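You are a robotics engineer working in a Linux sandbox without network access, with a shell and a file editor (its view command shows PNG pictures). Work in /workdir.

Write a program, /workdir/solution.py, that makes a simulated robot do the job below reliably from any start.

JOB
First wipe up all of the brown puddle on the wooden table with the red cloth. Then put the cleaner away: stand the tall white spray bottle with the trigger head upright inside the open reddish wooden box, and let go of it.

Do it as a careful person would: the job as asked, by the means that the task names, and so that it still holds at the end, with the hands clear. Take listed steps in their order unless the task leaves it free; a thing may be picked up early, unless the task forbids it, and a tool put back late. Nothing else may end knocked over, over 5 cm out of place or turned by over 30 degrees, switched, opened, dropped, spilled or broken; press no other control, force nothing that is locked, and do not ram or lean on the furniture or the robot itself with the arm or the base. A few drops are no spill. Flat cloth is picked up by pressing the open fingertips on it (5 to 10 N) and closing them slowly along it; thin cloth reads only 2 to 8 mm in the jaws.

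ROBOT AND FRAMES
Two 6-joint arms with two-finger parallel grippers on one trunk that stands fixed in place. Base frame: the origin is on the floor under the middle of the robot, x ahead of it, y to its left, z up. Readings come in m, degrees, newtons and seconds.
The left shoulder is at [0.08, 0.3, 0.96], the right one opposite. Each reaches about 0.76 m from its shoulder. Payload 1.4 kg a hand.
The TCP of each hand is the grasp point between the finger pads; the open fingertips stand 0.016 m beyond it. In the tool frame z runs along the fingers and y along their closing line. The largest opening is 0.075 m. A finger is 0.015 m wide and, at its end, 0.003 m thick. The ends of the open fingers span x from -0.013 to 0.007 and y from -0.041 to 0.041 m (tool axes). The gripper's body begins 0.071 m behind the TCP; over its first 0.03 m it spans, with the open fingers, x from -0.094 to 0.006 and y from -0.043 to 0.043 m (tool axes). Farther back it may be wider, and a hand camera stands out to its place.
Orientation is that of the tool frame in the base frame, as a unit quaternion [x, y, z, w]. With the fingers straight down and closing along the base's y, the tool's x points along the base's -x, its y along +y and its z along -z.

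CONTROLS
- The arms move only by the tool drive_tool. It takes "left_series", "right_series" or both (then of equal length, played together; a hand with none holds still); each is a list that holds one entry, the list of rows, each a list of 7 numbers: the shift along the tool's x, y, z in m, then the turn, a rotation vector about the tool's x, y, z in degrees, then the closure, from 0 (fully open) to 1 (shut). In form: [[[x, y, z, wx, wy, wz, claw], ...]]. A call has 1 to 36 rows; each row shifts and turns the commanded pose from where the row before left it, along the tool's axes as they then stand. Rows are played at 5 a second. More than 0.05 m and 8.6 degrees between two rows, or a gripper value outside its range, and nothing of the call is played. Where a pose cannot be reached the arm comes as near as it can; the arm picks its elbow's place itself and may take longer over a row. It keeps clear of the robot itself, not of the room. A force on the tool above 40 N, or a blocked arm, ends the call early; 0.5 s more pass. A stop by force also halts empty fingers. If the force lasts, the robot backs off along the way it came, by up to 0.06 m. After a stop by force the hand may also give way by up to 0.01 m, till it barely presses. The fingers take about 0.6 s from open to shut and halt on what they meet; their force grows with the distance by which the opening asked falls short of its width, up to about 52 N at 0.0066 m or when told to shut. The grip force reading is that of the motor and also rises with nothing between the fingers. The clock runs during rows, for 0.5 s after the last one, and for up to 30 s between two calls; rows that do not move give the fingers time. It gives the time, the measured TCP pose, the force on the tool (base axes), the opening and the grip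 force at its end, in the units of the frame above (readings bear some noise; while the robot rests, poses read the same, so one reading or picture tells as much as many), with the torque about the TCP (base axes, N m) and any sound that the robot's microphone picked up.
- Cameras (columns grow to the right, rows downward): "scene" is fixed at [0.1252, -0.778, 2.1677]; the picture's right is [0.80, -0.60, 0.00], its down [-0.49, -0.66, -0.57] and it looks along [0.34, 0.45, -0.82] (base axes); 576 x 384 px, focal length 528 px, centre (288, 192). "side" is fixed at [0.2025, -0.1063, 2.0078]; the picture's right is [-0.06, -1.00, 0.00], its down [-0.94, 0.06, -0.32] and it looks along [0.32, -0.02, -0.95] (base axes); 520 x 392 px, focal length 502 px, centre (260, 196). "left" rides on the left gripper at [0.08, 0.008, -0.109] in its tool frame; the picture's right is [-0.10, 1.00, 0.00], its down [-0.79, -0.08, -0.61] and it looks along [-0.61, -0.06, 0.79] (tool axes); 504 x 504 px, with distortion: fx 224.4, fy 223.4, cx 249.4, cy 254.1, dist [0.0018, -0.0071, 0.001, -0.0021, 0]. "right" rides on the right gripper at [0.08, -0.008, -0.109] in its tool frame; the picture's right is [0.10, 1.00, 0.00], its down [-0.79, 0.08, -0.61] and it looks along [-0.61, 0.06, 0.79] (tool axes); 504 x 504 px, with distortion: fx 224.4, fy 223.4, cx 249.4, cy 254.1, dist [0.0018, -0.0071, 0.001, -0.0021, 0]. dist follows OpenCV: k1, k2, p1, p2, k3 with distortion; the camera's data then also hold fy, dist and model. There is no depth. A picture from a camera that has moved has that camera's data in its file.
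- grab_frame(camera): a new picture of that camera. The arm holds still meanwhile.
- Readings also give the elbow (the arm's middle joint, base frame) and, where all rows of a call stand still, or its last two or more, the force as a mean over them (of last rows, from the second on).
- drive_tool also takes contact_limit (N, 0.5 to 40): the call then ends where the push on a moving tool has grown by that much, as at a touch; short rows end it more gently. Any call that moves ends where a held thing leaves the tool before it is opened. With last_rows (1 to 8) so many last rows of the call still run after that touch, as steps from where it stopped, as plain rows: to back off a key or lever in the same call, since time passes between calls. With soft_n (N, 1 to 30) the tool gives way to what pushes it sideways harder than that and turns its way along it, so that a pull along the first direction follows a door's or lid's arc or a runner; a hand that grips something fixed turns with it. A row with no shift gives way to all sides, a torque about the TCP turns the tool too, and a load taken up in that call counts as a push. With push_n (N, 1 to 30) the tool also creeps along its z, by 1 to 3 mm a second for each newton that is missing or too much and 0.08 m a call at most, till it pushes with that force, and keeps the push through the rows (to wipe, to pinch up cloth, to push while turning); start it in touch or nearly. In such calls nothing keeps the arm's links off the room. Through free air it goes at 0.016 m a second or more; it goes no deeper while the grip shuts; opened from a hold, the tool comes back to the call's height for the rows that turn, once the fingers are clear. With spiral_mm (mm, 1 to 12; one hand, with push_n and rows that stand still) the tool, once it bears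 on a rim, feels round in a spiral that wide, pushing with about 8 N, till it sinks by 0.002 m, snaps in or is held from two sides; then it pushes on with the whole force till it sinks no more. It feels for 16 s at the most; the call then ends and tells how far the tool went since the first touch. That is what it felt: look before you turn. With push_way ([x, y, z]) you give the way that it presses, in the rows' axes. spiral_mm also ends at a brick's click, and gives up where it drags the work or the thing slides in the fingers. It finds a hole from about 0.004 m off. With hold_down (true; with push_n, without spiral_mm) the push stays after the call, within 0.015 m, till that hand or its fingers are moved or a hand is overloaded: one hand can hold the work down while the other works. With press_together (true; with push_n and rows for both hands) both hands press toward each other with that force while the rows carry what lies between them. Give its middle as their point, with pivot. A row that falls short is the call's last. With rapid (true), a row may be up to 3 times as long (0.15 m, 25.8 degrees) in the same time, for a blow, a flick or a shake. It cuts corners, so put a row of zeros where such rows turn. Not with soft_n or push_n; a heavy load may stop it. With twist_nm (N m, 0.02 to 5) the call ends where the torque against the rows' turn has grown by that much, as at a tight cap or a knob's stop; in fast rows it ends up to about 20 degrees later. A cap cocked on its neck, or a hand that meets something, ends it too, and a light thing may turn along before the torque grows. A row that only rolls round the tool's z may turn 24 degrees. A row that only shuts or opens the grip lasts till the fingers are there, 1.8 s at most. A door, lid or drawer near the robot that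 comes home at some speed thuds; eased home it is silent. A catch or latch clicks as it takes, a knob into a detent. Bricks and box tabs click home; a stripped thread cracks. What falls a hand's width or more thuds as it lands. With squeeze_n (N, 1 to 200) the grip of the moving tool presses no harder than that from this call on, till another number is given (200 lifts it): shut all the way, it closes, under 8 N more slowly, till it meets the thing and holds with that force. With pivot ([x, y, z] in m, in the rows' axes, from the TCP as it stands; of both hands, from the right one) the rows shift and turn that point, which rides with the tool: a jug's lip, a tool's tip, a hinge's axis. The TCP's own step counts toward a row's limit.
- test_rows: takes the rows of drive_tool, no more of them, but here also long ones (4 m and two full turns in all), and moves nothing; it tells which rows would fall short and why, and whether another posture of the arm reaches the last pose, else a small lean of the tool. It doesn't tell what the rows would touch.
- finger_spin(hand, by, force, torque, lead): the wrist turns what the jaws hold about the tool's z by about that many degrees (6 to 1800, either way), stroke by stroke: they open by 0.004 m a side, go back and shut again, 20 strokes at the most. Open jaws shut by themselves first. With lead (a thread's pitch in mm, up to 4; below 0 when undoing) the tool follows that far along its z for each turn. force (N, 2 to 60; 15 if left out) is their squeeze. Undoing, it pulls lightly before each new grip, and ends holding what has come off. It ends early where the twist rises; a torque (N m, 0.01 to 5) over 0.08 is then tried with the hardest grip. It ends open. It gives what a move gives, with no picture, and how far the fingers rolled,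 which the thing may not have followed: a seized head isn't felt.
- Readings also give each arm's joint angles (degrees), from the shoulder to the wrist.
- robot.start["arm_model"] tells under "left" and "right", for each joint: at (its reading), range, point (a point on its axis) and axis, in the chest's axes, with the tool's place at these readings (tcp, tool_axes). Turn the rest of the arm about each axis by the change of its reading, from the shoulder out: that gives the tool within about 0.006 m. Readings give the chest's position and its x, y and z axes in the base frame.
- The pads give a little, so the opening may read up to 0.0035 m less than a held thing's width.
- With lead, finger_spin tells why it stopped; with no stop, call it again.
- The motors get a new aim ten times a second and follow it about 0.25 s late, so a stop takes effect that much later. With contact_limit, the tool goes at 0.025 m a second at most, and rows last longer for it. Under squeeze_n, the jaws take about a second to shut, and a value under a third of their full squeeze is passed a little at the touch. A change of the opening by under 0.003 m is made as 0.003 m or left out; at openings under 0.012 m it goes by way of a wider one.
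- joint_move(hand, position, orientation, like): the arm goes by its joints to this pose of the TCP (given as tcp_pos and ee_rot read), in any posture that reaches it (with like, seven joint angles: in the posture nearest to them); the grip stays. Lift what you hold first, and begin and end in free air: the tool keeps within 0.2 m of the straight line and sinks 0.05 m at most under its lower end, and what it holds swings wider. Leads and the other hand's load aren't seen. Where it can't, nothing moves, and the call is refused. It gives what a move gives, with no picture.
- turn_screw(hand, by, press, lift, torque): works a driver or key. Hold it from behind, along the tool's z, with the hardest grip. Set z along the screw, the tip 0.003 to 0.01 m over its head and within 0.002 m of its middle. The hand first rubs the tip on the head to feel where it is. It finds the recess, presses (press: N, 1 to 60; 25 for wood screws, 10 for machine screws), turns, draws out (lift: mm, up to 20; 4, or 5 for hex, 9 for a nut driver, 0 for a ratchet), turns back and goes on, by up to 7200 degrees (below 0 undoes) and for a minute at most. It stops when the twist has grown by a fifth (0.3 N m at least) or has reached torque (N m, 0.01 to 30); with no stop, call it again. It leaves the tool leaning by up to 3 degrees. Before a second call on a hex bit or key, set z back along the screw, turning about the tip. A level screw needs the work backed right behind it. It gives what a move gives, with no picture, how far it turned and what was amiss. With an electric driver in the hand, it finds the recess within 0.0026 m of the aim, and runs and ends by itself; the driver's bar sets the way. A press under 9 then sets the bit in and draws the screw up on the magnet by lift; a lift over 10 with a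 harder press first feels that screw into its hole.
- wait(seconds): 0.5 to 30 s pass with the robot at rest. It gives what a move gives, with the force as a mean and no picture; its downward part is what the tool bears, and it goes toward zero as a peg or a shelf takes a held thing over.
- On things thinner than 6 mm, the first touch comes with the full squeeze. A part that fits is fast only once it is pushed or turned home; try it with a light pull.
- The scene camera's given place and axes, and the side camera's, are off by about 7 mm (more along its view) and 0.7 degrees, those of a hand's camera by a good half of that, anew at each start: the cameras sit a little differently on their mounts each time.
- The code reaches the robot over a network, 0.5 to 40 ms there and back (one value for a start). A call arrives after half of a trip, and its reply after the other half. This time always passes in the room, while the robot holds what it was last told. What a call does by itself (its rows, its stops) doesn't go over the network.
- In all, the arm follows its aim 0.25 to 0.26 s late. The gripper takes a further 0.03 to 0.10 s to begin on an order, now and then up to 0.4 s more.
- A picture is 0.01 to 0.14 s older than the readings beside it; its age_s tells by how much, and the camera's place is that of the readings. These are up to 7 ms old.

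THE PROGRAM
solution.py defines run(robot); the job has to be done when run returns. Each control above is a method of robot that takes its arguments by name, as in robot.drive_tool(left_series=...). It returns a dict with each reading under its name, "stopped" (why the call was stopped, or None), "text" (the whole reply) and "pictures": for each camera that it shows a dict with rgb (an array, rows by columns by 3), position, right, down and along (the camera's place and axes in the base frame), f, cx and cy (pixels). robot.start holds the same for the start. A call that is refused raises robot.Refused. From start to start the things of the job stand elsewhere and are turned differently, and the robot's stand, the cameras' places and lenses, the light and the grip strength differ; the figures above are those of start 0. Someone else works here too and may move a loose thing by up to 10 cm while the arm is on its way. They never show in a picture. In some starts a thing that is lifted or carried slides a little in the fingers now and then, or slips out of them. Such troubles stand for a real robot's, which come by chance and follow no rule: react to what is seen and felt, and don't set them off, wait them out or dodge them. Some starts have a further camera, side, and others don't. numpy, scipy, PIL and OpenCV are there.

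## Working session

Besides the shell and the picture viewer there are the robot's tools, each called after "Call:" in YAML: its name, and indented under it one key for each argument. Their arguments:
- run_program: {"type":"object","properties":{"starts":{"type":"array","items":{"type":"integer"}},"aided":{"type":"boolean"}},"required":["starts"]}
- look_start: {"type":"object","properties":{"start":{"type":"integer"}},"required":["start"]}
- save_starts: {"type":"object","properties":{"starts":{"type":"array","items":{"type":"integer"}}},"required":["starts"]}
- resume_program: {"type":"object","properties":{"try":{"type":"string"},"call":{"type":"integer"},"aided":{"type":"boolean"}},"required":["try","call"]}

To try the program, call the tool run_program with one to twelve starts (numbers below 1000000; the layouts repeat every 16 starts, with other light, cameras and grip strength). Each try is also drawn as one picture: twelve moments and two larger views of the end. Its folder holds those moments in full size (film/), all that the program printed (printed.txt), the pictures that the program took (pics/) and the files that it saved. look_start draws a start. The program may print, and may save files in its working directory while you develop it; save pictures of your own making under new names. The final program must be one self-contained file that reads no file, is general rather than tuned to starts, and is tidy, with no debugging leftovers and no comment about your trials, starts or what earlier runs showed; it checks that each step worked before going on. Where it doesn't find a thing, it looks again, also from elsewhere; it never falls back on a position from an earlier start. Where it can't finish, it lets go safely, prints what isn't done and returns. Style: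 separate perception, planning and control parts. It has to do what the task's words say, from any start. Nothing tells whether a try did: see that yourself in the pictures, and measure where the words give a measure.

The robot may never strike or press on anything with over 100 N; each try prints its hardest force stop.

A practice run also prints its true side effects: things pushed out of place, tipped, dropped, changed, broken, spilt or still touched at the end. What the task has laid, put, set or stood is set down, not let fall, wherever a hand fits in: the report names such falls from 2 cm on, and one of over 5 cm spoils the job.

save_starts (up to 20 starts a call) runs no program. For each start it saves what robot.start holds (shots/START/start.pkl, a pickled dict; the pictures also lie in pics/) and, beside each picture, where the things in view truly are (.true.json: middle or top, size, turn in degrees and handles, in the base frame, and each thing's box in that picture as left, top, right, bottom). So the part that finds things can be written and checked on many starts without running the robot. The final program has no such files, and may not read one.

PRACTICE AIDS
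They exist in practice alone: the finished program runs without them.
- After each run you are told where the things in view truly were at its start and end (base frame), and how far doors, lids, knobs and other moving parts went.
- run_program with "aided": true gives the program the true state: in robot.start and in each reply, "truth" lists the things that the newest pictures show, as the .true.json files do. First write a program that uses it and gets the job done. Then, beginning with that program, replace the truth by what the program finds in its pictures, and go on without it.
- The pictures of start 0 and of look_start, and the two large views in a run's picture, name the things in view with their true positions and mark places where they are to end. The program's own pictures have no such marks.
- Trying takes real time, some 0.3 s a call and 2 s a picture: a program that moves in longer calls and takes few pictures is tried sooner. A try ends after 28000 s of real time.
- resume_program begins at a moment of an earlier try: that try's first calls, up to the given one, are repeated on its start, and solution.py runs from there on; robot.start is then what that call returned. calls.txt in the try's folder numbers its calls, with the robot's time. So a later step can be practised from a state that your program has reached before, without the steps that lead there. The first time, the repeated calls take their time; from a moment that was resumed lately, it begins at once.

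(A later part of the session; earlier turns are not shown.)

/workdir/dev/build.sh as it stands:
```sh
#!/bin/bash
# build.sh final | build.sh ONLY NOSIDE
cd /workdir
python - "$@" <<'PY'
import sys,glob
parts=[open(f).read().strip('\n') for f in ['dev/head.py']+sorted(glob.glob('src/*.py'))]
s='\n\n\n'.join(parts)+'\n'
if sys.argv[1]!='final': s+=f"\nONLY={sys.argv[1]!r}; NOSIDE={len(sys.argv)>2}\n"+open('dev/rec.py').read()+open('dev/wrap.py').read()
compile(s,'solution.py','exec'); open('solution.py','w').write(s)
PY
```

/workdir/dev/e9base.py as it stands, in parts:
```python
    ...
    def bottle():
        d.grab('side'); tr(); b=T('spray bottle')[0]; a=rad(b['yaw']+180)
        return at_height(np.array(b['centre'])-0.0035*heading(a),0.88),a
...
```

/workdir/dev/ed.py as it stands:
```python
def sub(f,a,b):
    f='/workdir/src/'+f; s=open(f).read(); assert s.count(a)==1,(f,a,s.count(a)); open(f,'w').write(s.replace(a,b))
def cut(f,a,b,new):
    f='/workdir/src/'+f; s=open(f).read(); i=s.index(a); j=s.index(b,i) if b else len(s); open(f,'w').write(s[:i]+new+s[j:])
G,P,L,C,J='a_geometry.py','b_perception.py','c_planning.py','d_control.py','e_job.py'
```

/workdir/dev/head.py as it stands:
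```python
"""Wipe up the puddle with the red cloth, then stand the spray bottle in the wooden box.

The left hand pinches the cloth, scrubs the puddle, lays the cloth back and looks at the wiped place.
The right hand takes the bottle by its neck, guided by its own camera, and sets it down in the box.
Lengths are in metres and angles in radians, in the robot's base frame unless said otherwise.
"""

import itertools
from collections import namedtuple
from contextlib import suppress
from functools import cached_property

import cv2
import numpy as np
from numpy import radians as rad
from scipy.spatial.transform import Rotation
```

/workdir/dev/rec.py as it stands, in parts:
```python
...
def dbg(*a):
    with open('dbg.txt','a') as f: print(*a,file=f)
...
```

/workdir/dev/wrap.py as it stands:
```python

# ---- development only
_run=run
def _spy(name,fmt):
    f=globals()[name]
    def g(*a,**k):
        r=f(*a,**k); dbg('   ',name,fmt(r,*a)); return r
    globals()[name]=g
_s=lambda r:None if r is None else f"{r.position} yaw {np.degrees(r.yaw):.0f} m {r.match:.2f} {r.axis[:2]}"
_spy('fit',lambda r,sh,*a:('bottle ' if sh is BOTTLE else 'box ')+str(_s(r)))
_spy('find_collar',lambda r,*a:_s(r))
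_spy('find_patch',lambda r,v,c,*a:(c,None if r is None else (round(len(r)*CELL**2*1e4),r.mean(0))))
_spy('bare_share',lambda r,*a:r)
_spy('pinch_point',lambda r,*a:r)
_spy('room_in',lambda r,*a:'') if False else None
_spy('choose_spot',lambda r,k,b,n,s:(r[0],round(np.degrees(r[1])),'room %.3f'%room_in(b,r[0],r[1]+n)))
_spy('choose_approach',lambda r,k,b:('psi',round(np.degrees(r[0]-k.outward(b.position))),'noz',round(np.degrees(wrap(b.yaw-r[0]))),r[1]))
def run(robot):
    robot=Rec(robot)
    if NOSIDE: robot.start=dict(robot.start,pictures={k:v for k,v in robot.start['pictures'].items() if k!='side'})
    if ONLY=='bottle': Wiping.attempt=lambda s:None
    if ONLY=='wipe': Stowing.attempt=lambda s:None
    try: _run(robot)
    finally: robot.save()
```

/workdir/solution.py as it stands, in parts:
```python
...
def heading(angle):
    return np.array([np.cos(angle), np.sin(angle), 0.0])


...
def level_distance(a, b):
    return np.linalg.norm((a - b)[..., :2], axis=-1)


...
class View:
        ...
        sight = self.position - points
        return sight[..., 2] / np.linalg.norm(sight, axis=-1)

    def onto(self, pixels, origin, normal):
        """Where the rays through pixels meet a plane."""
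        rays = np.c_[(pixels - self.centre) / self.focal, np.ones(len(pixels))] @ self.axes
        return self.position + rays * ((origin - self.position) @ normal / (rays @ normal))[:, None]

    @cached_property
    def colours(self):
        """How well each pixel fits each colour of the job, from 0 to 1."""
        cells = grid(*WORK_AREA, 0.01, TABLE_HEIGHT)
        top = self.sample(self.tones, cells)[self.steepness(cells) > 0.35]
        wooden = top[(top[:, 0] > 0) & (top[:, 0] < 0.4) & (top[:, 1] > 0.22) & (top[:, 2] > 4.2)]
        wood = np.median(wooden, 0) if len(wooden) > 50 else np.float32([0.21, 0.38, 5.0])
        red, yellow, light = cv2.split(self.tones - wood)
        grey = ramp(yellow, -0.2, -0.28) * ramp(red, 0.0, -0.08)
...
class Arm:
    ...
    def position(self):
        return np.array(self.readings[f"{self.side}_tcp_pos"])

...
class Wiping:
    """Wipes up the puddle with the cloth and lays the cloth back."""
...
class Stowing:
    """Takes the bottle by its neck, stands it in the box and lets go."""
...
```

View /workdir/v/z.png

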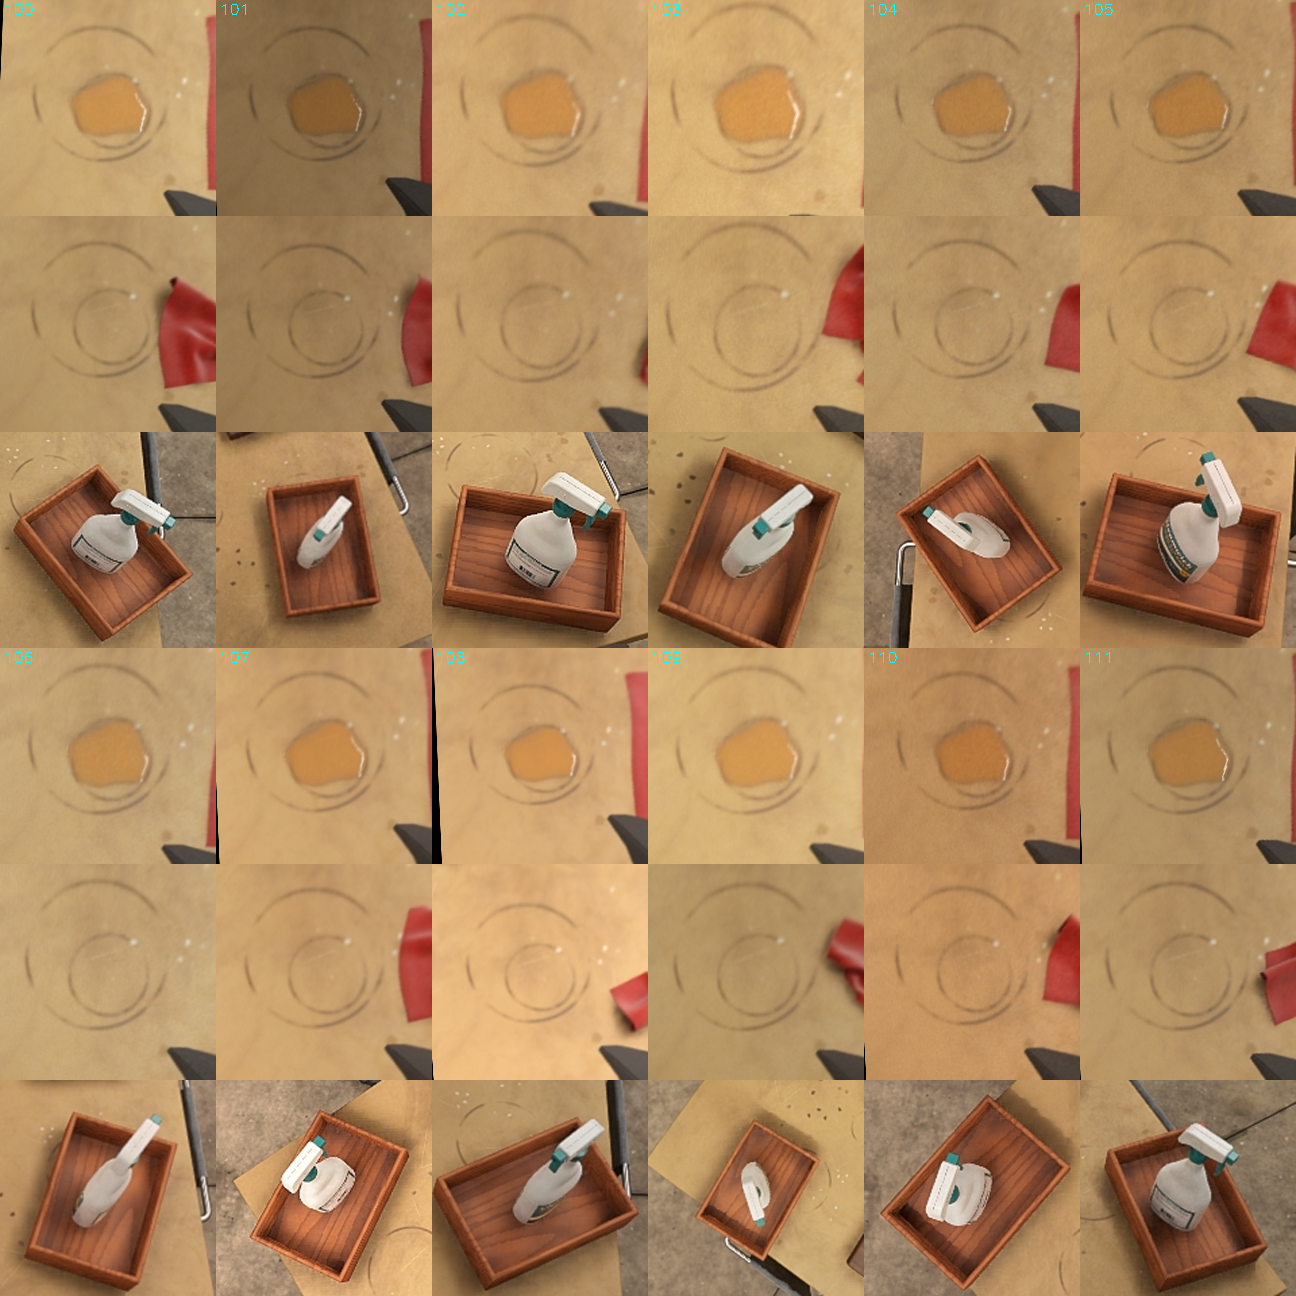

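View /workdir/runs/039_start103/film.png

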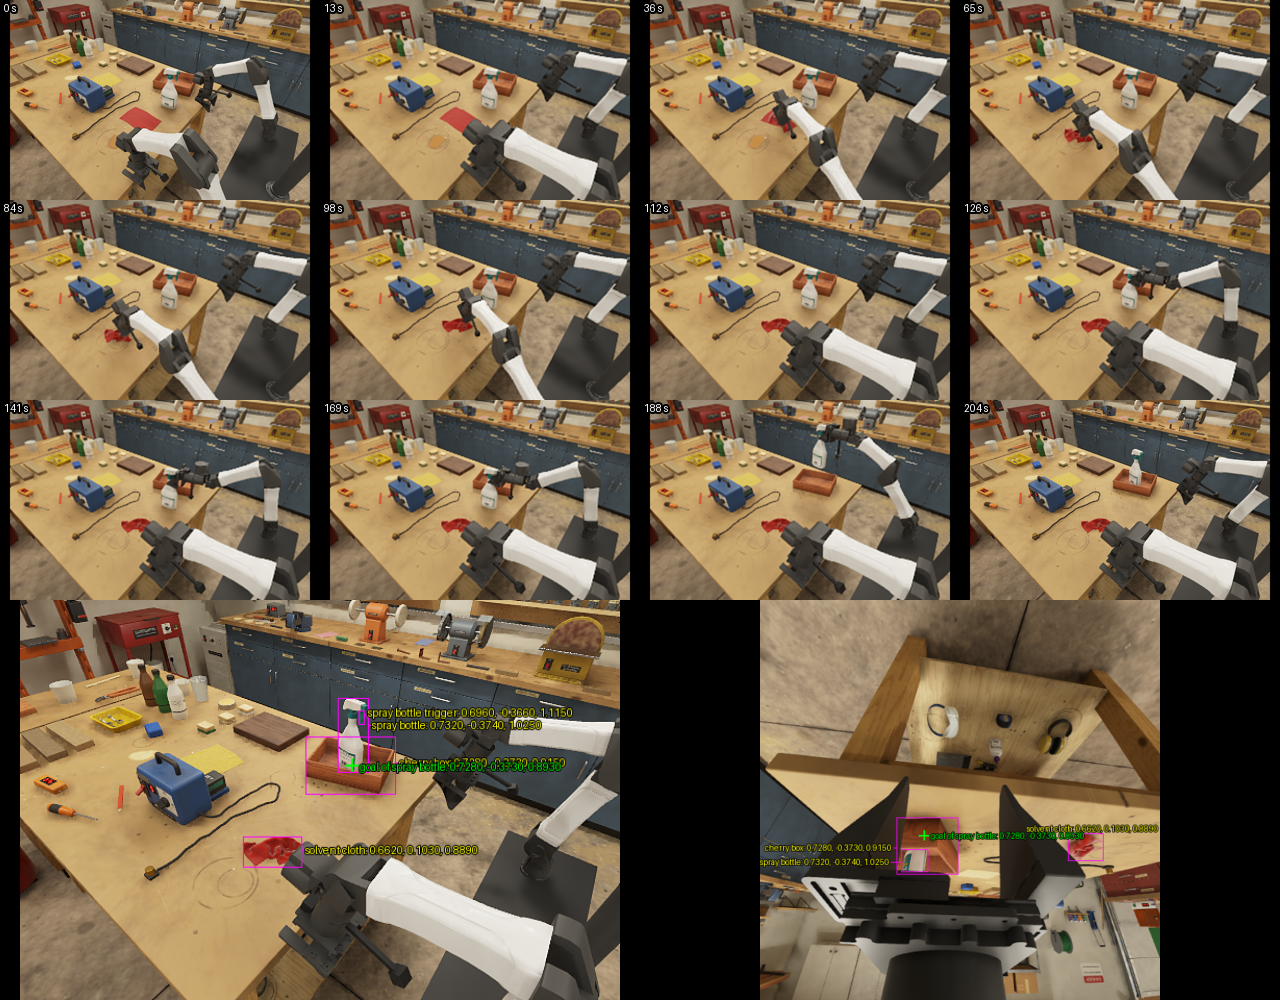

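```bash
cd /workdir; python - <<'E'
exec(open('dev/ed.py').read())
cut(P,"    def onto(","    @cached_property","")
E
cat > dev/x_moved.py <<'E'

# experiment: the first sightings are stale, as if the things had been moved after them
_rng=np.random.default_rng(int(__import__('time').time()*1e3)%2**31)
def _off(name,lo=0.04):
    o=_rng.uniform(lo,0.10)*heading(_rng.uniform(0,2*np.pi)); dbg('   STALE',name,o); print('stale',name,o.round(3)[:2]); return o
_survey=Stowing.survey; _seen=set()
def survey(s):
    _survey(s)
    if 's' not in _seen:
        _seen.add('s')
        for _ in range(50):
            b=s.bottle._replace(position=s.bottle.position+_rng.uniform(0.04,0.10)*heading(_rng.uniform(0,2*np.pi)))
            x=s.box._replace(position=s.box.position+_rng.uniform(0.04,0.10)*heading(_rng.uniform(0,2*np.pi)))
            if level_distance(b.position,x.position)>0.22 and b.position[0]>0.5: break
        print('stale bottle',(b.position-s.bottle.position).round(3)[:2],'box',(x.position-s.box.position).round(3)[:2])
        s.bottle,s.box=b,x
Stowing.survey=survey
_fcb=Wiping.find_cloth_and_bottle
def fcb(s,v):
    r=_fcb(s,v)
    if r is not None and 'c' not in _seen:
        _seen.add('c'); r=(r[0]+_off('cloth',0.08),r[1])
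    return r
Wiping.find_cloth_and_bottle=fcb
E
dev/build.sh all; cat dev/x_moved.py >> solution.py; python -c "import solution"
```

```text
(no output)
```

Call:
run_program:
  starts: [48,49,50,51,52,53,54,55,57,59,60,62]
  aided: true

```text
start 48: the program ran to its end; ended at 163 s after 90 calls; force stops 0; side effects: none; picture: runs/040_start48/film.png
truly, at the start (base frame, m): solvent cloth middle [0.683, 0.008, 0.881], its own corners [[0.573, 0.079, 0.881], [0.574, -0.06, 0.881], [0.79, -0.058, 0.881], [0.789, 0.08, 0.881]], 100% lying open; spray bottle middle [0.527, -0.082, 1.015], turned -26.0 degrees; cherry box middle [0.596, -0.454, 0.915], turned -89.0 degrees; spray bottle trigger middle [0.494, -0.066, 1.105], turned to -0.0 degrees (shut 0.0, open 20.0)
truly, at the end (base frame, m): solvent cloth middle [0.66, 0.066, 0.888], its own corners [[0.583, 0.046, 0.881], [0.616, 0.069, 0.881], [0.688, 0.159, 0.881], [0.679, 0.136, 0.882]], 40% lying open; spray bottle middle [0.593, -0.448, 1.025], turned -20.0 degrees; cherry box middle [0.596, -0.454, 0.915], turned -89.0 degrees; spray bottle trigger middle [0.558, -0.435, 1.115], turned to -0.0 degrees (shut 0.0, open 20.0)
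truly, parts that move: spray bottle trigger turns from 0 (shut) to 20 (open) degrees: -0 at the start, -0 to -0 on the way, -0 at the end; inflator pressure dial turns from 0 (shut) to 180 (open) degrees: 0 at the start, 0 to 0 on the way, 0 at the end
stale cloth [-0.039 -0.087]
stale bottle [ 0.012 -0.064] box [0.046 0.026]
The job is done.

start 49: the program ran to its end; ended at 159 s after 86 calls; force stops 0; side effects: none; picture: runs/040_start49/film.png
truly, at the start (base frame, m): solvent cloth middle [0.683, 0.258, 0.881], its own corners [[0.573, 0.329, 0.881], [0.574, 0.19, 0.881], [0.79, 0.192, 0.881], [0.789, 0.33, 0.881]], 100% lying open; spray bottle middle [0.668, 0.03, 1.015], turned 25.0 degrees; cherry box middle [0.752, -0.25, 0.915], turned 168.0 degrees; spray bottle trigger middle [0.635, 0.014, 1.105], turned to -0.0 degrees (shut 0.0, open 20.0)
truly, at the end (base frame, m): solvent cloth middle [0.676, 0.218, 0.889], its own corners [[0.656, 0.276, 0.886], [0.625, 0.23, 0.881], [0.698, 0.249, 0.881], [0.763, 0.223, 0.882]], 36% lying open; spray bottle middle [0.754, -0.25, 1.025], turned -2.0 degrees; cherry box middle [0.752, -0.25, 0.915], turned 168.0 degrees; spray bottle trigger middle [0.717, -0.249, 1.115], turned to -0.0 degrees (shut 0.0, open 20.0)
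truly, parts that move: spray bottle trigger turns from 0 (shut) to 20 (open) degrees: -0 at the start, -0 to -0 on the way, -0 at the end; inflator pressure dial turns from 0 (shut) to 180 (open) degrees: 0 at the start, 0 to 0 on the way, 0 at the end; inflator switch turns from 0 (shut) to 50 (open) degrees: -0 at the start, -0 to -0 on the way, -0 at the end
stale cloth [ 0.03  -0.076]
stale bottle [0.063 0.052] box [-0.035 -0.059]
The job is done.

start 50: the program ran to its end; ended at 160 s after 88 calls; force stops 0; side effects: none; picture: runs/040_start50/film.png
truly, at the start (base frame, m): solvent cloth middle [0.683, 0.008, 0.881], its own corners [[0.573, 0.079, 0.881], [0.574, -0.06, 0.881], [0.79, -0.058, 0.881], [0.789, 0.08, 0.881]], 100% lying open; spray bottle middle [0.559, -0.228, 1.015], turned 114.0 degrees; cherry box middle [0.712, -0.525, 0.915], turned 40.0 degrees; spray bottle trigger middle [0.574, -0.262, 1.105], turned to -0.0 degrees (shut 0.0, open 20.0)
truly, at the end (base frame, m): solvent cloth middle [0.636, 0.03, 0.89], its own corners [[0.563, 0.034, 0.881], [0.595, 0.035, 0.893], [0.639, 0.115, 0.881], [0.68, 0.024, 0.882]], 27% lying open; spray bottle middle [0.711, -0.538, 1.025], turned 93.0 degrees; cherry box middle [0.712, -0.525, 0.915], turned 40.0 degrees
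truly, parts that move: spray bottle trigger turns from 0 (shut) to 20 (open) degrees: -0 at the start, -0 to -0 on the way, -0 at the end; inflator pressure dial turns from 0 (shut) to 180 (open) degrees: 0 at the start, 0 to 0 on the way, 0 at the end
stale cloth [0.089 0.038]
stale bottle [ 0.009 -0.048] box [ 0.028 -0.046]
The job is done.

start 51: the program ran to its end; ended at 173 s after 89 calls; force stops 0; side effects: none; picture: runs/040_start51/film.png
truly, at the start (base frame, m): solvent cloth middle [0.683, 0.258, 0.881], its own corners [[0.573, 0.329, 0.881], [0.574, 0.19, 0.881], [0.79, 0.192, 0.881], [0.789, 0.33, 0.881]], 100% lying open; spray bottle middle [0.622, 0.054, 1.015], turned 44.0 degrees; cherry box middle [0.751, -0.255, 0.915], turned 172.0 degrees; spray bottle trigger middle [0.596, 0.029, 1.105], turned to -0.0 degrees (shut 0.0, open 20.0)
truly, at the end (base frame, m): solvent cloth middle [0.667, 0.234, 0.886], its own corners [[0.598, 0.272, 0.881], [0.646, 0.208, 0.881], [0.709, 0.282, 0.881], [0.683, 0.315, 0.881]], 48% lying open; spray bottle middle [0.742, -0.258, 1.025], turned 17.0 degrees; cherry box middle [0.751, -0.255, 0.915], turned 172.0 degrees; spray bottle trigger middle [0.707, -0.268, 1.115], turned to -0.0 degrees (shut 0.0, open 20.0)
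truly, parts that move: spray bottle trigger turns from 0 (shut) to 20 (open) degrees: -0 at the start, -0 to -0 on the way, -0 at the end; inflator pressure dial turns from 0 (shut) to 180 (open) degrees: 0 at the start, 0 to 0 on the way, 0 at the end; inflator switch turns from 0 (shut) to 50 (open) degrees: -0 at the start, -0 to -0 on the way, -0 at the end
stale cloth [-0.087  0.025]
stale bottle [ 0.069 -0.024] box [0.028 0.057]
The job is done.

start 52: the program ran to its end; ended at 163 s after 89 calls; force stops 0; side effects: none; picture: runs/040_start52/film.png
truly, at the start (base frame, m): solvent cloth middle [0.683, 0.008, 0.881], its own corners [[0.573, 0.079, 0.881], [0.574, -0.06, 0.881], [0.79, -0.058, 0.881], [0.789, 0.08, 0.881]], 100% lying open; spray bottle middle [0.645, -0.165, 1.015], turned 74.0 degrees; cherry box middle [0.681, -0.532, 0.915], turned -54.0 degrees; spray bottle trigger middle [0.635, -0.201, 1.105], turned to -0.0 degrees (shut 0.0, open 20.0)
truly, at the end (base frame, m): solvent cloth middle [0.631, 0.041, 0.89], its own corners [[0.56, 0.024, 0.881], [0.615, 0.003, 0.881], [0.656, 0.119, 0.881], [0.618, 0.119, 0.881]], 32% lying open; spray bottle middle [0.691, -0.534, 1.025], turned 43.0 degrees; cherry box middle [0.681, -0.532, 0.915], turned -54.0 degrees
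truly, parts that move: spray bottle trigger turns from 0 (shut) to 20 (open) degrees: -0 at the start, -0 to -0 on the way, -0 at the end; inflator pressure dial turns from 0 (shut) to 180 (open) degrees: 0 at the start, 0 to 0 on the way, 0 at the end
stale cloth [0.029 0.082]
stale bottle [ 0.04  -0.028] box [-0.022 -0.058]
The job is done.

start 53: the program ran to its end; ended at 168 s after 87 calls; force stops 0; side effects: none; picture: runs/040_start53/film.png
truly, at the start (base frame, m): solvent cloth middle [0.683, 0.058, 0.881], its own corners [[0.573, 0.129, 0.881], [0.574, -0.01, 0.881], [0.79, -0.008, 0.881], [0.789, 0.13, 0.881]], 100% lying open; spray bottle middle [0.558, -0.113, 1.015], turned -43.0 degrees; cherry box middle [0.717, -0.392, 0.915], turned -103.0 degrees; spray bottle trigger middle [0.532, -0.088, 1.105], turned to -0.0 degrees (shut 0.0, open 20.0)
truly, at the end (base frame, m): solvent cloth middle [0.651, 0.073, 0.889], its own corners [[0.602, 0.064, 0.884], [0.634, 0.079, 0.881], [0.727, 0.103, 0.881], [0.62, 0.142, 0.881]], 38% lying open; spray bottle middle [0.724, -0.38, 1.025], turned -53.0 degrees; cherry box middle [0.717, -0.392, 0.915], turned -103.0 degrees; spray bottle trigger middle [0.702, -0.351, 1.115], turned to -0.0 degrees (shut 0.0, open 20.0)
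truly, parts that move: spray bottle trigger turns from 0 (shut) to 20 (open) degrees: -0 at the start, -0 to -0 on the way, -0 at the end; inflator pressure dial turns from 0 (shut) to 180 (open) degrees: 0 at the start, 0 to 0 on the way, 0 at the end; inflator switch turns from 0 (shut) to 50 (open) degrees: -0 at the start, -0 to -0 on the way, -0 at the end
stale cloth [0.012 0.082]
stale bottle [0.026 0.069] box [-0.018  0.039]
The job is done.

start 54: the program ran to its end; ended at 160 s after 85 calls; force stops 0; side effects: none; picture: runs/040_start54/film.png
truly, at the start (base frame, m): solvent cloth middle [0.683, 0.058, 0.881], its own corners [[0.573, 0.129, 0.881], [0.574, -0.01, 0.881], [0.79, -0.008, 0.881], [0.789, 0.13, 0.881]], 100% lying open; spray bottle middle [0.698, -0.168, 1.015], turned 21.0 degrees; cherry box middle [0.622, -0.399, 0.915], turned -27.0 degrees; spray bottle trigger middle [0.663, -0.181, 1.105], turned to -0.0 degrees (shut 0.0, open 20.0)
truly, at the end (base frame, m): solvent cloth middle [0.646, 0.074, 0.89], its own corners [[0.589, 0.057, 0.882], [0.599, 0.097, 0.888], [0.683, 0.057, 0.881], [0.666, 0.154, 0.889]], 34% lying open; spray bottle middle [0.613, -0.395, 1.025], turned 38.0 degrees; cherry box middle [0.622, -0.399, 0.915], turned -27.0 degrees; spray bottle trigger middle [0.584, -0.417, 1.115], turned to -0.0 degrees (shut 0.0, open 20.0)
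truly, parts that move: spray bottle trigger turns from 0 (shut) to 20 (open) degrees: -0 at the start, -0 to -0 on the way, -0 at the end; inflator pressure dial turns from 0 (shut) to 180 (open) degrees: 0 at the start, 0 to 0 on the way, 0 at the end; inflator switch turns from 0 (shut) to 50 (open) degrees: -0 at the start, -0 to -0 on the way, -0 at the end
stale cloth [0.082 0.05 ]
stale bottle [0.016 0.056] box [0.069 0.039]
The job is done.

start 55: the program ran to its end; ended at 166 s after 85 calls; force stops 0; side effects: none; picture: runs/040_start55/film.png
truly, at the start (base frame, m): solvent cloth middle [0.683, 0.058, 0.881], its own corners [[0.573, 0.129, 0.881], [0.574, -0.01, 0.881], [0.79, -0.008, 0.881], [0.789, 0.13, 0.881]], 100% lying open; spray bottle middle [0.626, -0.153, 1.015], turned 7.0 degrees; cherry box middle [0.728, -0.373, 0.915], turned 106.0 degrees; spray bottle trigger middle [0.589, -0.158, 1.105], turned to -0.0 degrees (shut 0.0, open 20.0)
truly, at the end (base frame, m): solvent cloth middle [0.662, 0.088, 0.889], its own corners [[0.584, 0.069, 0.881], [0.606, 0.102, 0.89], [0.728, 0.102, 0.881], [0.657, 0.159, 0.881]], 38% lying open; spray bottle middle [0.733, -0.372, 1.025], turned -5.0 degrees; cherry box middle [0.728, -0.373, 0.915], turned 106.0 degrees; spray bottle trigger middle [0.697, -0.369, 1.115], turned to -0.0 degrees (shut 0.0, open 20.0)
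truly, parts that move: spray bottle trigger turns from 0 (shut) to 20 (open) degrees: -0 at the start, -0 to -0 on the way, -0 at the end; inflator pressure dial turns from 0 (shut) to 180 (open) degrees: 0 at the start, 0 to 0 on the way, 0 at the end
stale cloth [-0.054  0.063]
stale bottle [ 0.011 -0.065] box [ 0.006 -0.089]
The job is done.

start 57: the program ran to its end; ended at 178 s after 86 calls; force stops 0; side effects: none; picture: runs/040_start57/film.png
truly, at the start (base frame, m): solvent cloth middle [0.683, 0.058, 0.881], its own corners [[0.573, 0.129, 0.881], [0.574, -0.01, 0.881], [0.79, -0.008, 0.881], [0.789, 0.13, 0.881]], 100% lying open; spray bottle middle [0.527, -0.159, 1.015], turned -124.0 degrees; cherry box middle [0.669, -0.413, 0.915], turned -4.0 degrees; spray bottle trigger middle [0.548, -0.129, 1.105], turned to -0.0 degrees (shut 0.0, open 20.0)
truly, at the end (base frame, m): solvent cloth middle [0.631, 0.064, 0.886], its own corners [[0.602, 0.084, 0.887], [0.592, -0.039, 0.881], [0.665, 0.152, 0.885], [0.646, 0.142, 0.883]], 37% lying open; spray bottle middle [0.673, -0.412, 1.025], turned -150.0 degrees; cherry box middle [0.669, -0.413, 0.915], turned -4.0 degrees; spray bottle trigger middle [0.705, -0.393, 1.115], turned to -0.0 degrees (shut 0.0, open 20.0)
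truly, parts that move: spray bottle trigger turns from 0 (shut) to 20 (open) degrees: -0 at the start, -0 to -0 on the way, -0 at the end; inflator pressure dial turns from 0 (shut) to 180 (open) degrees: 0 at the start, 0 to 0 on the way, 0 at the end; inflator switch turns from 0 (shut) to 50 (open) degrees: -0 at the start, -0 to -0 on the way, -0 at the end
stale cloth [ 0.057 -0.072]
stale bottle [ 0.023 -0.059] box [0.072 0.001]
The job is done.

start 59: the program ran to its end; ended at 173 s after 87 calls; force stops 0; side effects: none; picture: runs/040_start59/film.png
truly, at the start (base frame, m): solvent cloth middle [0.683, 0.058, 0.881], its own corners [[0.573, 0.129, 0.881], [0.574, -0.01, 0.881], [0.79, -0.008, 0.881], [0.789, 0.13, 0.881]], 100% lying open; spray bottle middle [0.636, -0.116, 1.015], turned -51.0 degrees; cherry box middle [0.609, -0.44, 0.915], turned 29.0 degrees; spray bottle trigger middle [0.613, -0.088, 1.105], turned to -0.0 degrees (shut 0.0, open 20.0)
truly, at the end (base frame, m): solvent cloth middle [0.642, 0.07, 0.888], its own corners [[0.592, 0.072, 0.881], [0.632, 0.051, 0.881], [0.719, 0.122, 0.881], [0.6, 0.147, 0.881]], 44% lying open; spray bottle middle [0.606, -0.445, 1.025], turned -86.0 degrees; cherry box middle [0.609, -0.44, 0.915], turned 29.0 degrees; spray bottle trigger middle [0.603, -0.409, 1.115], turned to -0.0 degrees (shut 0.0, open 20.0)
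truly, parts that move: spray bottle trigger turns from 0 (shut) to 20 (open) degrees: -0 at the start, -0 to -0 on the way, -0 at the end; inflator pressure dial turns from 0 (shut) to 180 (open) degrees: 0 at the start, 0 to 0 on the way, 0 at the end
stale cloth [0.005 0.09 ]
stale bottle [-0.057  0.039] box [0.058 0.035]
The job is done.

start 60: the program ran to its end; ended at 177 s after 98 calls; force stops 0; side effects: none; picture: runs/040_start60/film.png
truly, at the start (base frame, m): solvent cloth middle [0.683, 0.058, 0.881], its own corners [[0.573, 0.129, 0.881], [0.574, -0.01, 0.881], [0.79, -0.008, 0.881], [0.789, 0.13, 0.881]], 100% lying open; spray bottle middle [0.648, -0.187, 1.015], turned 48.0 degrees; cherry box middle [0.689, -0.443, 0.915], turned 28.0 degrees; spray bottle trigger middle [0.624, -0.214, 1.105], turned to -0.0 degrees (shut 0.0, open 20.0)
truly, at the end (base frame, m): solvent cloth middle [0.63, 0.075, 0.889], its own corners [[0.567, 0.045, 0.881], [0.635, 0.021, 0.881], [0.685, 0.168, 0.881], [0.643, 0.119, 0.882]], 39% lying open; spray bottle middle [0.69, -0.448, 1.025], turned -39.0 degrees; cherry box middle [0.689, -0.443, 0.915], turned 28.0 degrees; spray bottle trigger middle [0.662, -0.425, 1.115], turned to -0.0 degrees (shut 0.0, open 20.0)
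truly, parts that move: spray bottle trigger turns from 0 (shut) to 20 (open) degrees: -0 at the start, -0 to -0 on the way, -0 at the end; inflator pressure dial turns from 0 (shut) to 180 (open) degrees: 0 at the start, 0 to 0 on the way, 0 at the end
stale cloth [ 0.077 -0.056]
stale bottle [-0.032  0.07 ] box [0.036 0.093]
Setback in standing the bottle in the box: the bottle is no longer where it was seen.
The job is done.

start 62: the program ran to its end; ended at 171 s after 89 calls; force stops 0; side effects: none; picture: runs/040_start62/film.png
truly, at the start (base frame, m): solvent cloth middle [0.683, 0.058, 0.881], its own corners [[0.573, 0.129, 0.881], [0.574, -0.01, 0.881], [0.79, -0.008, 0.881], [0.789, 0.13, 0.881]], 100% lying open; spray bottle middle [0.574, -0.104, 1.015], turned -17.0 degrees; cherry box middle [0.557, -0.463, 0.915], turned 4.0 degrees; spray bottle trigger middle [0.539, -0.093, 1.105], turned to -0.0 degrees (shut 0.0, open 20.0)
truly, at the end (base frame, m): solvent cloth middle [0.647, 0.097, 0.888], its own corners [[0.582, 0.078, 0.881], [0.616, 0.108, 0.882], [0.716, 0.17, 0.881], [0.655, 0.167, 0.903]], 38% lying open; spray bottle middle [0.546, -0.471, 1.025], turned -65.0 degrees; cherry box middle [0.557, -0.463, 0.915], turned 4.0 degrees; spray bottle trigger middle [0.53, -0.438, 1.115], turned to -0.0 degrees (shut 0.0, open 20.0)
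truly, parts that move: spray bottle trigger turns from 0 (shut) to 20 (open) degrees: -0 at the start, -0 to -0 on the way, -0 at the end; inflator pressure dial turns from 0 (shut) to 180 (open) degrees: 0 at the start, 0 to 0 on the way, 0 at the end
stale cloth [-0.003  0.082]
stale bottle [-0.027  0.067] box [0.016 0.042]
The job is done.
```

```bash
cd /workdir; dev/build.sh final; python -c "import solution"; diff dev/solution_v1.py solution.py; grep -n "truth\|open(\|pickle\|dbg\|stale" solution.py; md5sum solution.py; cp solution.py dev/solution_v2.py
```

```text
220,224d219
<     def onto(self, pixels, origin, normal):
<         """Where the rays through pixels meet a plane."""
<         rays = np.c_[(pixels - self.centre) / self.focal, np.ones(len(pixels))] @ self.axes
<         return self.position + rays * ((origin - self.position) @ normal / (rays @ normal))[:, None]
< 
bd2c9e34226d870d6fd5d9e96c5d999d  solution.py
```

Call:
run_program:
  starts: [208,209,210,211,212,213,214,215,216,217,218,219]

```text
start 208: the program ran to its end; ended at 164 s after 89 calls; force stops 0; side effects: none; picture: runs/041_start208/film.png
truly, at the start (base frame, m): solvent cloth middle [0.683, 0.008, 0.881], its own corners [[0.573, 0.079, 0.881], [0.574, -0.06, 0.881], [0.79, -0.058, 0.881], [0.789, 0.08, 0.881]], 100% lying open; spray bottle middle [0.527, -0.082, 1.015], turned -26.0 degrees; cherry box middle [0.596, -0.454, 0.915], turned -89.0 degrees; spray bottle trigger middle [0.494, -0.066, 1.105], turned to -0.0 degrees (shut 0.0, open 20.0)
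truly, at the end (base frame, m): solvent cloth middle [0.65, 0.056, 0.887], its own corners [[0.608, 0.05, 0.886], [0.62, 0.065, 0.882], [0.671, 0.136, 0.884], [0.632, 0.144, 0.881]], 41% lying open; spray bottle middle [0.588, -0.446, 1.025], turned -60.0 degrees; cherry box middle [0.596, -0.454, 0.915], turned -89.0 degrees; spray bottle trigger middle [0.569, -0.415, 1.115], turned to -0.0 degrees (shut 0.0, open 20.0)
truly, parts that move: spray bottle trigger turns from 0 (shut) to 20 (open) degrees: -0 at the start, -0 to -0 on the way, -0 at the end; inflator pressure dial turns from 0 (shut) to 180 (open) degrees: 0 at the start, 0 to 0 on the way, 0 at the end
The job is done.

start 209: the program ran to its end; ended at 170 s after 86 calls; force stops 0; side effects: none; picture: runs/041_start209/film.png
truly, at the start (base frame, m): solvent cloth middle [0.683, 0.258, 0.881], its own corners [[0.573, 0.329, 0.881], [0.574, 0.19, 0.881], [0.79, 0.192, 0.881], [0.789, 0.33, 0.881]], 100% lying open; spray bottle middle [0.668, 0.03, 1.015], turned 25.0 degrees; cherry box middle [0.752, -0.25, 0.915], turned 168.0 degrees; spray bottle trigger middle [0.635, 0.014, 1.105], turned to -0.0 degrees (shut 0.0, open 20.0)
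truly, at the end (base frame, m): solvent cloth middle [0.683, 0.231, 0.888], its own corners [[0.646, 0.286, 0.889], [0.634, 0.271, 0.886], [0.692, 0.204, 0.881], [0.76, 0.271, 0.882]], 35% lying open; spray bottle middle [0.759, -0.257, 1.025], turned 2.0 degrees; cherry box middle [0.752, -0.25, 0.915], turned 168.0 degrees; spray bottle trigger middle [0.722, -0.258, 1.115], turned to -0.0 degrees (shut 0.0, open 20.0)
truly, parts that move: spray bottle trigger turns from 0 (shut) to 20 (open) degrees: -0 at the start, -0 to -0 on the way, -0 at the end; inflator pressure dial turns from 0 (shut) to 180 (open) degrees: 0 at the start, 0 to 0 on the way, 0 at the end; inflator switch turns from 0 (shut) to 50 (open) degrees: -0 at the start, -0 to -0 on the way, -0 at the end
The job is done.

start 210: the program ran to its end; ended at 161 s after 88 calls; force stops 0; side effects: none; picture: runs/041_start210/film.png
truly, at the start (base frame, m): solvent cloth middle [0.683, 0.008, 0.881], its own corners [[0.573, 0.079, 0.881], [0.574, -0.06, 0.881], [0.79, -0.058, 0.881], [0.789, 0.08, 0.881]], 100% lying open; spray bottle middle [0.559, -0.228, 1.015], turned 114.0 degrees; cherry box middle [0.712, -0.525, 0.915], turned 40.0 degrees; spray bottle trigger middle [0.574, -0.262, 1.105], turned to -0.0 degrees (shut 0.0, open 20.0)
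truly, at the end (base frame, m): solvent cloth middle [0.642, 0.049, 0.888], its own corners [[0.559, 0.039, 0.881], [0.603, 0.063, 0.887], [0.696, 0.102, 0.881], [0.672, 0.117, 0.889]], 35% lying open; spray bottle middle [0.708, -0.537, 1.025], turned 93.0 degrees; cherry box middle [0.712, -0.525, 0.915], turned 40.0 degrees
truly, parts that move: spray bottle trigger turns from 0 (shut) to 20 (open) degrees: -0 at the start, -0 to -0 on the way, -0 at the end; inflator pressure dial turns from 0 (shut) to 180 (open) degrees: 0 at the start, 0 to 0 on the way, 0 at the end
The job is done.

start 211: the program ran to its end; ended at 162 s after 88 calls; force stops 0; side effects: none; picture: runs/041_start211/film.png
truly, at the start (base frame, m): solvent cloth middle [0.683, 0.258, 0.881], its own corners [[0.573, 0.329, 0.881], [0.574, 0.19, 0.881], [0.79, 0.192, 0.881], [0.789, 0.33, 0.881]], 100% lying open; spray bottle middle [0.622, 0.054, 1.015], turned 44.0 degrees; cherry box middle [0.751, -0.255, 0.915], turned 172.0 degrees; spray bottle trigger middle [0.596, 0.029, 1.105], turned to -0.0 degrees (shut 0.0, open 20.0)
truly, at the end (base frame, m): solvent cloth middle [0.668, 0.247, 0.888], its own corners [[0.61, 0.267, 0.89], [0.623, 0.232, 0.881], [0.683, 0.276, 0.881], [0.671, 0.28, 0.881]], 37% lying open; spray bottle middle [0.719, -0.268, 1.025], turned 11.0 degrees; cherry box middle [0.751, -0.255, 0.915], turned 172.0 degrees
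truly, parts that move: spray bottle trigger turns from 0 (shut) to 20 (open) degrees: -0 at the start, -0 to -0 on the way, -0 at the end; inflator pressure dial turns from 0 (shut) to 180 (open) degrees: 0 at the start, 0 to 0 on the way, 0 at the end
The job is done.

start 212: the program ran to its end; ended at 169 s after 89 calls; force stops 0; side effects: none; picture: runs/041_start212/film.png
truly, at the start (base frame, m): solvent cloth middle [0.683, 0.008, 0.881], its own corners [[0.573, 0.079, 0.881], [0.574, -0.06, 0.881], [0.79, -0.058, 0.881], [0.789, 0.08, 0.881]], 100% lying open; spray bottle middle [0.645, -0.165, 1.015], turned 74.0 degrees; cherry box middle [0.681, -0.532, 0.915], turned -54.0 degrees; spray bottle trigger middle [0.635, -0.201, 1.105], turned to -0.0 degrees (shut 0.0, open 20.0)
truly, at the end (base frame, m): solvent cloth middle [0.629, 0.044, 0.89], its own corners [[0.563, 0.023, 0.881], [0.608, 0.005, 0.883], [0.702, 0.109, 0.881], [0.582, 0.121, 0.882]], 42% lying open; spray bottle middle [0.691, -0.529, 1.025], turned 43.0 degrees; cherry box middle [0.681, -0.532, 0.915], turned -54.0 degrees; spray bottle trigger middle [0.664, -0.554, 1.115], turned to -0.0 degrees (shut 0.0, open 20.0)
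truly, parts that move: spray bottle trigger turns from 0 (shut) to 20 (open) degrees: -0 at the start, -0 to -0 on the way, -0 at the end; inflator pressure dial turns from 0 (shut) to 180 (open) degrees: 0 at the start, 0 to 0 on the way, 0 at the end
The job is done.

start 213: the program ran to its end; ended at 164 s after 87 calls; force stops 0; side effects: none; picture: runs/041_start213/film.png
truly, at the start (base frame, m): solvent cloth middle [0.683, 0.058, 0.881], its own corners [[0.573, 0.129, 0.881], [0.574, -0.01, 0.881], [0.79, -0.008, 0.881], [0.789, 0.13, 0.881]], 100% lying open; spray bottle middle [0.558, -0.113, 1.015], turned -43.0 degrees; cherry box middle [0.717, -0.392, 0.915], turned -103.0 degrees; spray bottle trigger middle [0.532, -0.088, 1.105], turned to -0.0 degrees (shut 0.0, open 20.0)
truly, at the end (base frame, m): solvent cloth middle [0.645, 0.078, 0.889], its own corners [[0.583, 0.056, 0.887], [0.62, 0.041, 0.885], [0.709, 0.135, 0.881], [0.611, 0.149, 0.881]], 37% lying open; spray bottle middle [0.721, -0.379, 1.025], turned -50.0 degrees; cherry box middle [0.717, -0.392, 0.915], turned -103.0 degrees; spray bottle trigger middle [0.697, -0.351, 1.115], turned to -0.0 degrees (shut 0.0, open 20.0)
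truly, parts that move: spray bottle trigger turns from 0 (shut) to 20 (open) degrees: -0 at the start, -0 to -0 on the way, -0 at the end; inflator pressure dial turns from 0 (shut) to 180 (open) degrees: 0 at the start, 0 to 0 on the way, 0 at the end; inflator switch turns from 0 (shut) to 50 (open) degrees: -0 at the start, -0 to -0 on the way, -0 at the end
The job is done.

start 214: the program ran to its end; ended at 160 s after 85 calls; force stops 0; side effects: none; picture: runs/041_start214/film.png
truly, at the start (base frame, m): solvent cloth middle [0.683, 0.058, 0.881], its own corners [[0.573, 0.129, 0.881], [0.574, -0.01, 0.881], [0.79, -0.008, 0.881], [0.789, 0.13, 0.881]], 100% lying open; spray bottle middle [0.698, -0.168, 1.015], turned 21.0 degrees; cherry box middle [0.622, -0.399, 0.915], turned -27.0 degrees; spray bottle trigger middle [0.663, -0.181, 1.105], turned to -0.0 degrees (shut 0.0, open 20.0)
truly, at the end (base frame, m): solvent cloth middle [0.647, 0.087, 0.888], its own corners [[0.609, 0.076, 0.89], [0.635, 0.143, 0.881], [0.592, 0.07, 0.881], [0.708, 0.055, 0.888]], 28% lying open; spray bottle middle [0.609, -0.407, 1.025], turned 35.0 degrees; cherry box middle [0.622, -0.399, 0.915], turned -27.0 degrees; spray bottle trigger middle [0.578, -0.428, 1.115], turned to -0.0 degrees (shut 0.0, open 20.0)
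truly, parts that move: spray bottle trigger turns from 0 (shut) to 20 (open) degrees: -0 at the start, -0 to -0 on the way, -0 at the end; inflator pressure dial turns from 0 (shut) to 180 (open) degrees: 0 at the start, 0 to 0 on the way, 0 at the end
The job is done.

start 215: the program ran to its end; ended at 156 s after 84 calls; force stops 0; side effects: none; picture: runs/041_start215/film.png
truly, at the start (base frame, m): solvent cloth middle [0.683, 0.058, 0.881], its own corners [[0.573, 0.129, 0.881], [0.574, -0.01, 0.881], [0.79, -0.008, 0.881], [0.789, 0.13, 0.881]], 100% lying open; spray bottle middle [0.626, -0.153, 1.015], turned 7.0 degrees; cherry box middle [0.728, -0.373, 0.915], turned 106.0 degrees; spray bottle trigger middle [0.589, -0.158, 1.105], turned to -0.0 degrees (shut 0.0, open 20.0)
truly, at the end (base frame, m): solvent cloth middle [0.667, 0.097, 0.887], its own corners [[0.608, 0.082, 0.882], [0.618, 0.145, 0.882], [0.735, 0.171, 0.881], [0.693, 0.155, 0.884]], 45% lying open; spray bottle middle [0.73, -0.373, 1.025], turned -5.0 degrees; cherry box middle [0.728, -0.373, 0.915], turned 106.0 degrees; spray bottle trigger middle [0.694, -0.37, 1.115], turned to -0.0 degrees (shut 0.0, open 20.0)
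truly, parts that move: spray bottle trigger turns from 0 (shut) to 20 (open) degrees: -0 at the start, -0 to -0 on the way, -0 at the end; inflator pressure dial turns from 0 (shut) to 180 (open) degrees: 0 at the start, 0 to 0 on the way, 0 at the end
The job is done.

start 216: the program ran to its end; ended at 164 s after 89 calls; force stops 0; side effects: none; picture: runs/041_start216/film.png
truly, at the start (base frame, m): solvent cloth middle [0.683, 0.058, 0.881], its own corners [[0.573, 0.129, 0.881], [0.574, -0.01, 0.881], [0.79, -0.008, 0.881], [0.789, 0.13, 0.881]], 100% lying open; spray bottle middle [0.757, -0.224, 1.015], turned 136.0 degrees; cherry box middle [0.747, -0.459, 0.915], turned 127.0 degrees; spray bottle trigger middle [0.783, -0.249, 1.105], turned to -0.0 degrees (shut 0.0, open 20.0)
truly, at the end (base frame, m): solvent cloth middle [0.643, 0.066, 0.889], its own corners [[0.575, 0.042, 0.882], [0.623, 0.036, 0.881], [0.717, 0.103, 0.881], [0.602, 0.138, 0.881]], 43% lying open; spray bottle middle [0.735, -0.465, 1.025], turned 58.0 degrees; cherry box middle [0.747, -0.459, 0.915], turned 127.0 degrees
truly, parts that move: spray bottle trigger turns from 0 (shut) to 20 (open) degrees: -0 at the start, -0 to -0 on the way, -0 at the end; inflator pressure dial turns from 0 (shut) to 180 (open) degrees: 0 at the start, 0 to 0 on the way, 0 at the end
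The job is done.

start 217: the program ran to its end; ended at 169 s after 86 calls; force stops 0; side effects: none; picture: runs/041_start217/film.png
truly, at the start (base frame, m): solvent cloth middle [0.683, 0.058, 0.881], its own corners [[0.573, 0.129, 0.881], [0.574, -0.01, 0.881], [0.79, -0.008, 0.881], [0.789, 0.13, 0.881]], 100% lying open; spray bottle middle [0.527, -0.159, 1.015], turned -124.0 degrees; cherry box middle [0.669, -0.413, 0.915], turned -4.0 degrees; spray bottle trigger middle [0.548, -0.129, 1.105], turned to -0.0 degrees (shut 0.0, open 20.0)
truly, at the end (base frame, m): solvent cloth middle [0.629, 0.073, 0.886], its own corners [[0.594, 0.058, 0.881], [0.622, -0.037, 0.881], [0.641, 0.161, 0.888], [0.633, 0.166, 0.881]], 43% lying open; spray bottle middle [0.675, -0.413, 1.025], turned -147.0 degrees; cherry box middle [0.669, -0.413, 0.915], turned -4.0 degrees; spray bottle trigger middle [0.706, -0.394, 1.115], turned to -0.0 degrees (shut 0.0, open 20.0)
truly, parts that move: spray bottle trigger turns from 0 (shut) to 20 (open) degrees: -0 at the start, -0 to -0 on the way, -0 at the end; inflator pressure dial turns from 0 (shut) to 180 (open) degrees: 0 at the start, 0 to 0 on the way, 0 at the end; inflator switch turns from 0 (shut) to 50 (open) degrees: -0 at the start, -0 to -0 on the way, -0 at the end
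The job is done.

start 218: the program ran to its end; ended at 204 s after 118 calls; force stops 0; side effects: none; picture: runs/041_start218/film.png
truly, at the start (base frame, m): solvent cloth middle [0.683, 0.058, 0.881], its own corners [[0.573, 0.129, 0.881], [0.574, -0.01, 0.881], [0.79, -0.008, 0.881], [0.789, 0.13, 0.881]], 100% lying open; spray bottle middle [0.535, -0.099, 1.015], turned 169.0 degrees; cherry box middle [0.749, -0.402, 0.915], turned 68.0 degrees; spray bottle trigger middle [0.571, -0.107, 1.105], turned to -0.0 degrees (shut 0.0, open 20.0)
truly, at the end (base frame, m): solvent cloth middle [0.646, 0.076, 0.89], its own corners [[0.569, 0.055, 0.888], [0.63, 0.075, 0.883], [0.679, 0.078, 0.881], [0.629, 0.148, 0.881]], 31% lying open; spray bottle middle [0.758, -0.393, 1.025], turned 144.0 degrees; cherry box middle [0.749, -0.402, 0.915], turned 68.0 degrees
truly, parts that move: spray bottle trigger turns from 0 (shut) to 20 (open) degrees: -0 at the start, -0 to -0 on the way, -0 at the end; inflator pressure dial turns from 0 (shut) to 180 (open) degrees: 0 at the start, 0 to 0 on the way, 0 at the end; inflator switch turns from 0 (shut) to 50 (open) degrees: -0 at the start, -0 to -0 on the way, -0 at the end
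Setback in standing the bottle in the box: the bottle's neck isn't firmly in the fingers.
The job is done.

start 219: the program ran to its end; ended at 176 s after 87 calls; force stops 0; side effects: none; picture: runs/041_start219/film.png
truly, at the start (base frame, m): solvent cloth middle [0.683, 0.058, 0.881], its own corners [[0.573, 0.129, 0.881], [0.574, -0.01, 0.881], [0.79, -0.008, 0.881], [0.789, 0.13, 0.881]], 100% lying open; spray bottle middle [0.636, -0.116, 1.015], turned -51.0 degrees; cherry box middle [0.609, -0.44, 0.915], turned 29.0 degrees; spray bottle trigger middle [0.613, -0.088, 1.105], turned to -0.0 degrees (shut 0.0, open 20.0)
truly, at the end (base frame, m): solvent cloth middle [0.637, 0.065, 0.888], its own corners [[0.576, 0.063, 0.881], [0.616, 0.03, 0.881], [0.712, 0.142, 0.881], [0.588, 0.143, 0.881]], 51% lying open; spray bottle middle [0.602, -0.435, 1.025], turned -77.0 degrees; cherry box middle [0.609, -0.44, 0.915], turned 29.0 degrees; spray bottle trigger middle [0.594, -0.4, 1.115], turned to -0.0 degrees (shut 0.0, open 20.0)
truly, parts that move: spray bottle trigger turns from 0 (shut) to 20 (open) degrees: -0 at the start, -0 to -0 on the way, -0 at the end; inflator pressure dial turns from 0 (shut) to 180 (open) degrees: 0 at the start, 0 to 0 on the way, 0 at the end
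The job is done.
```

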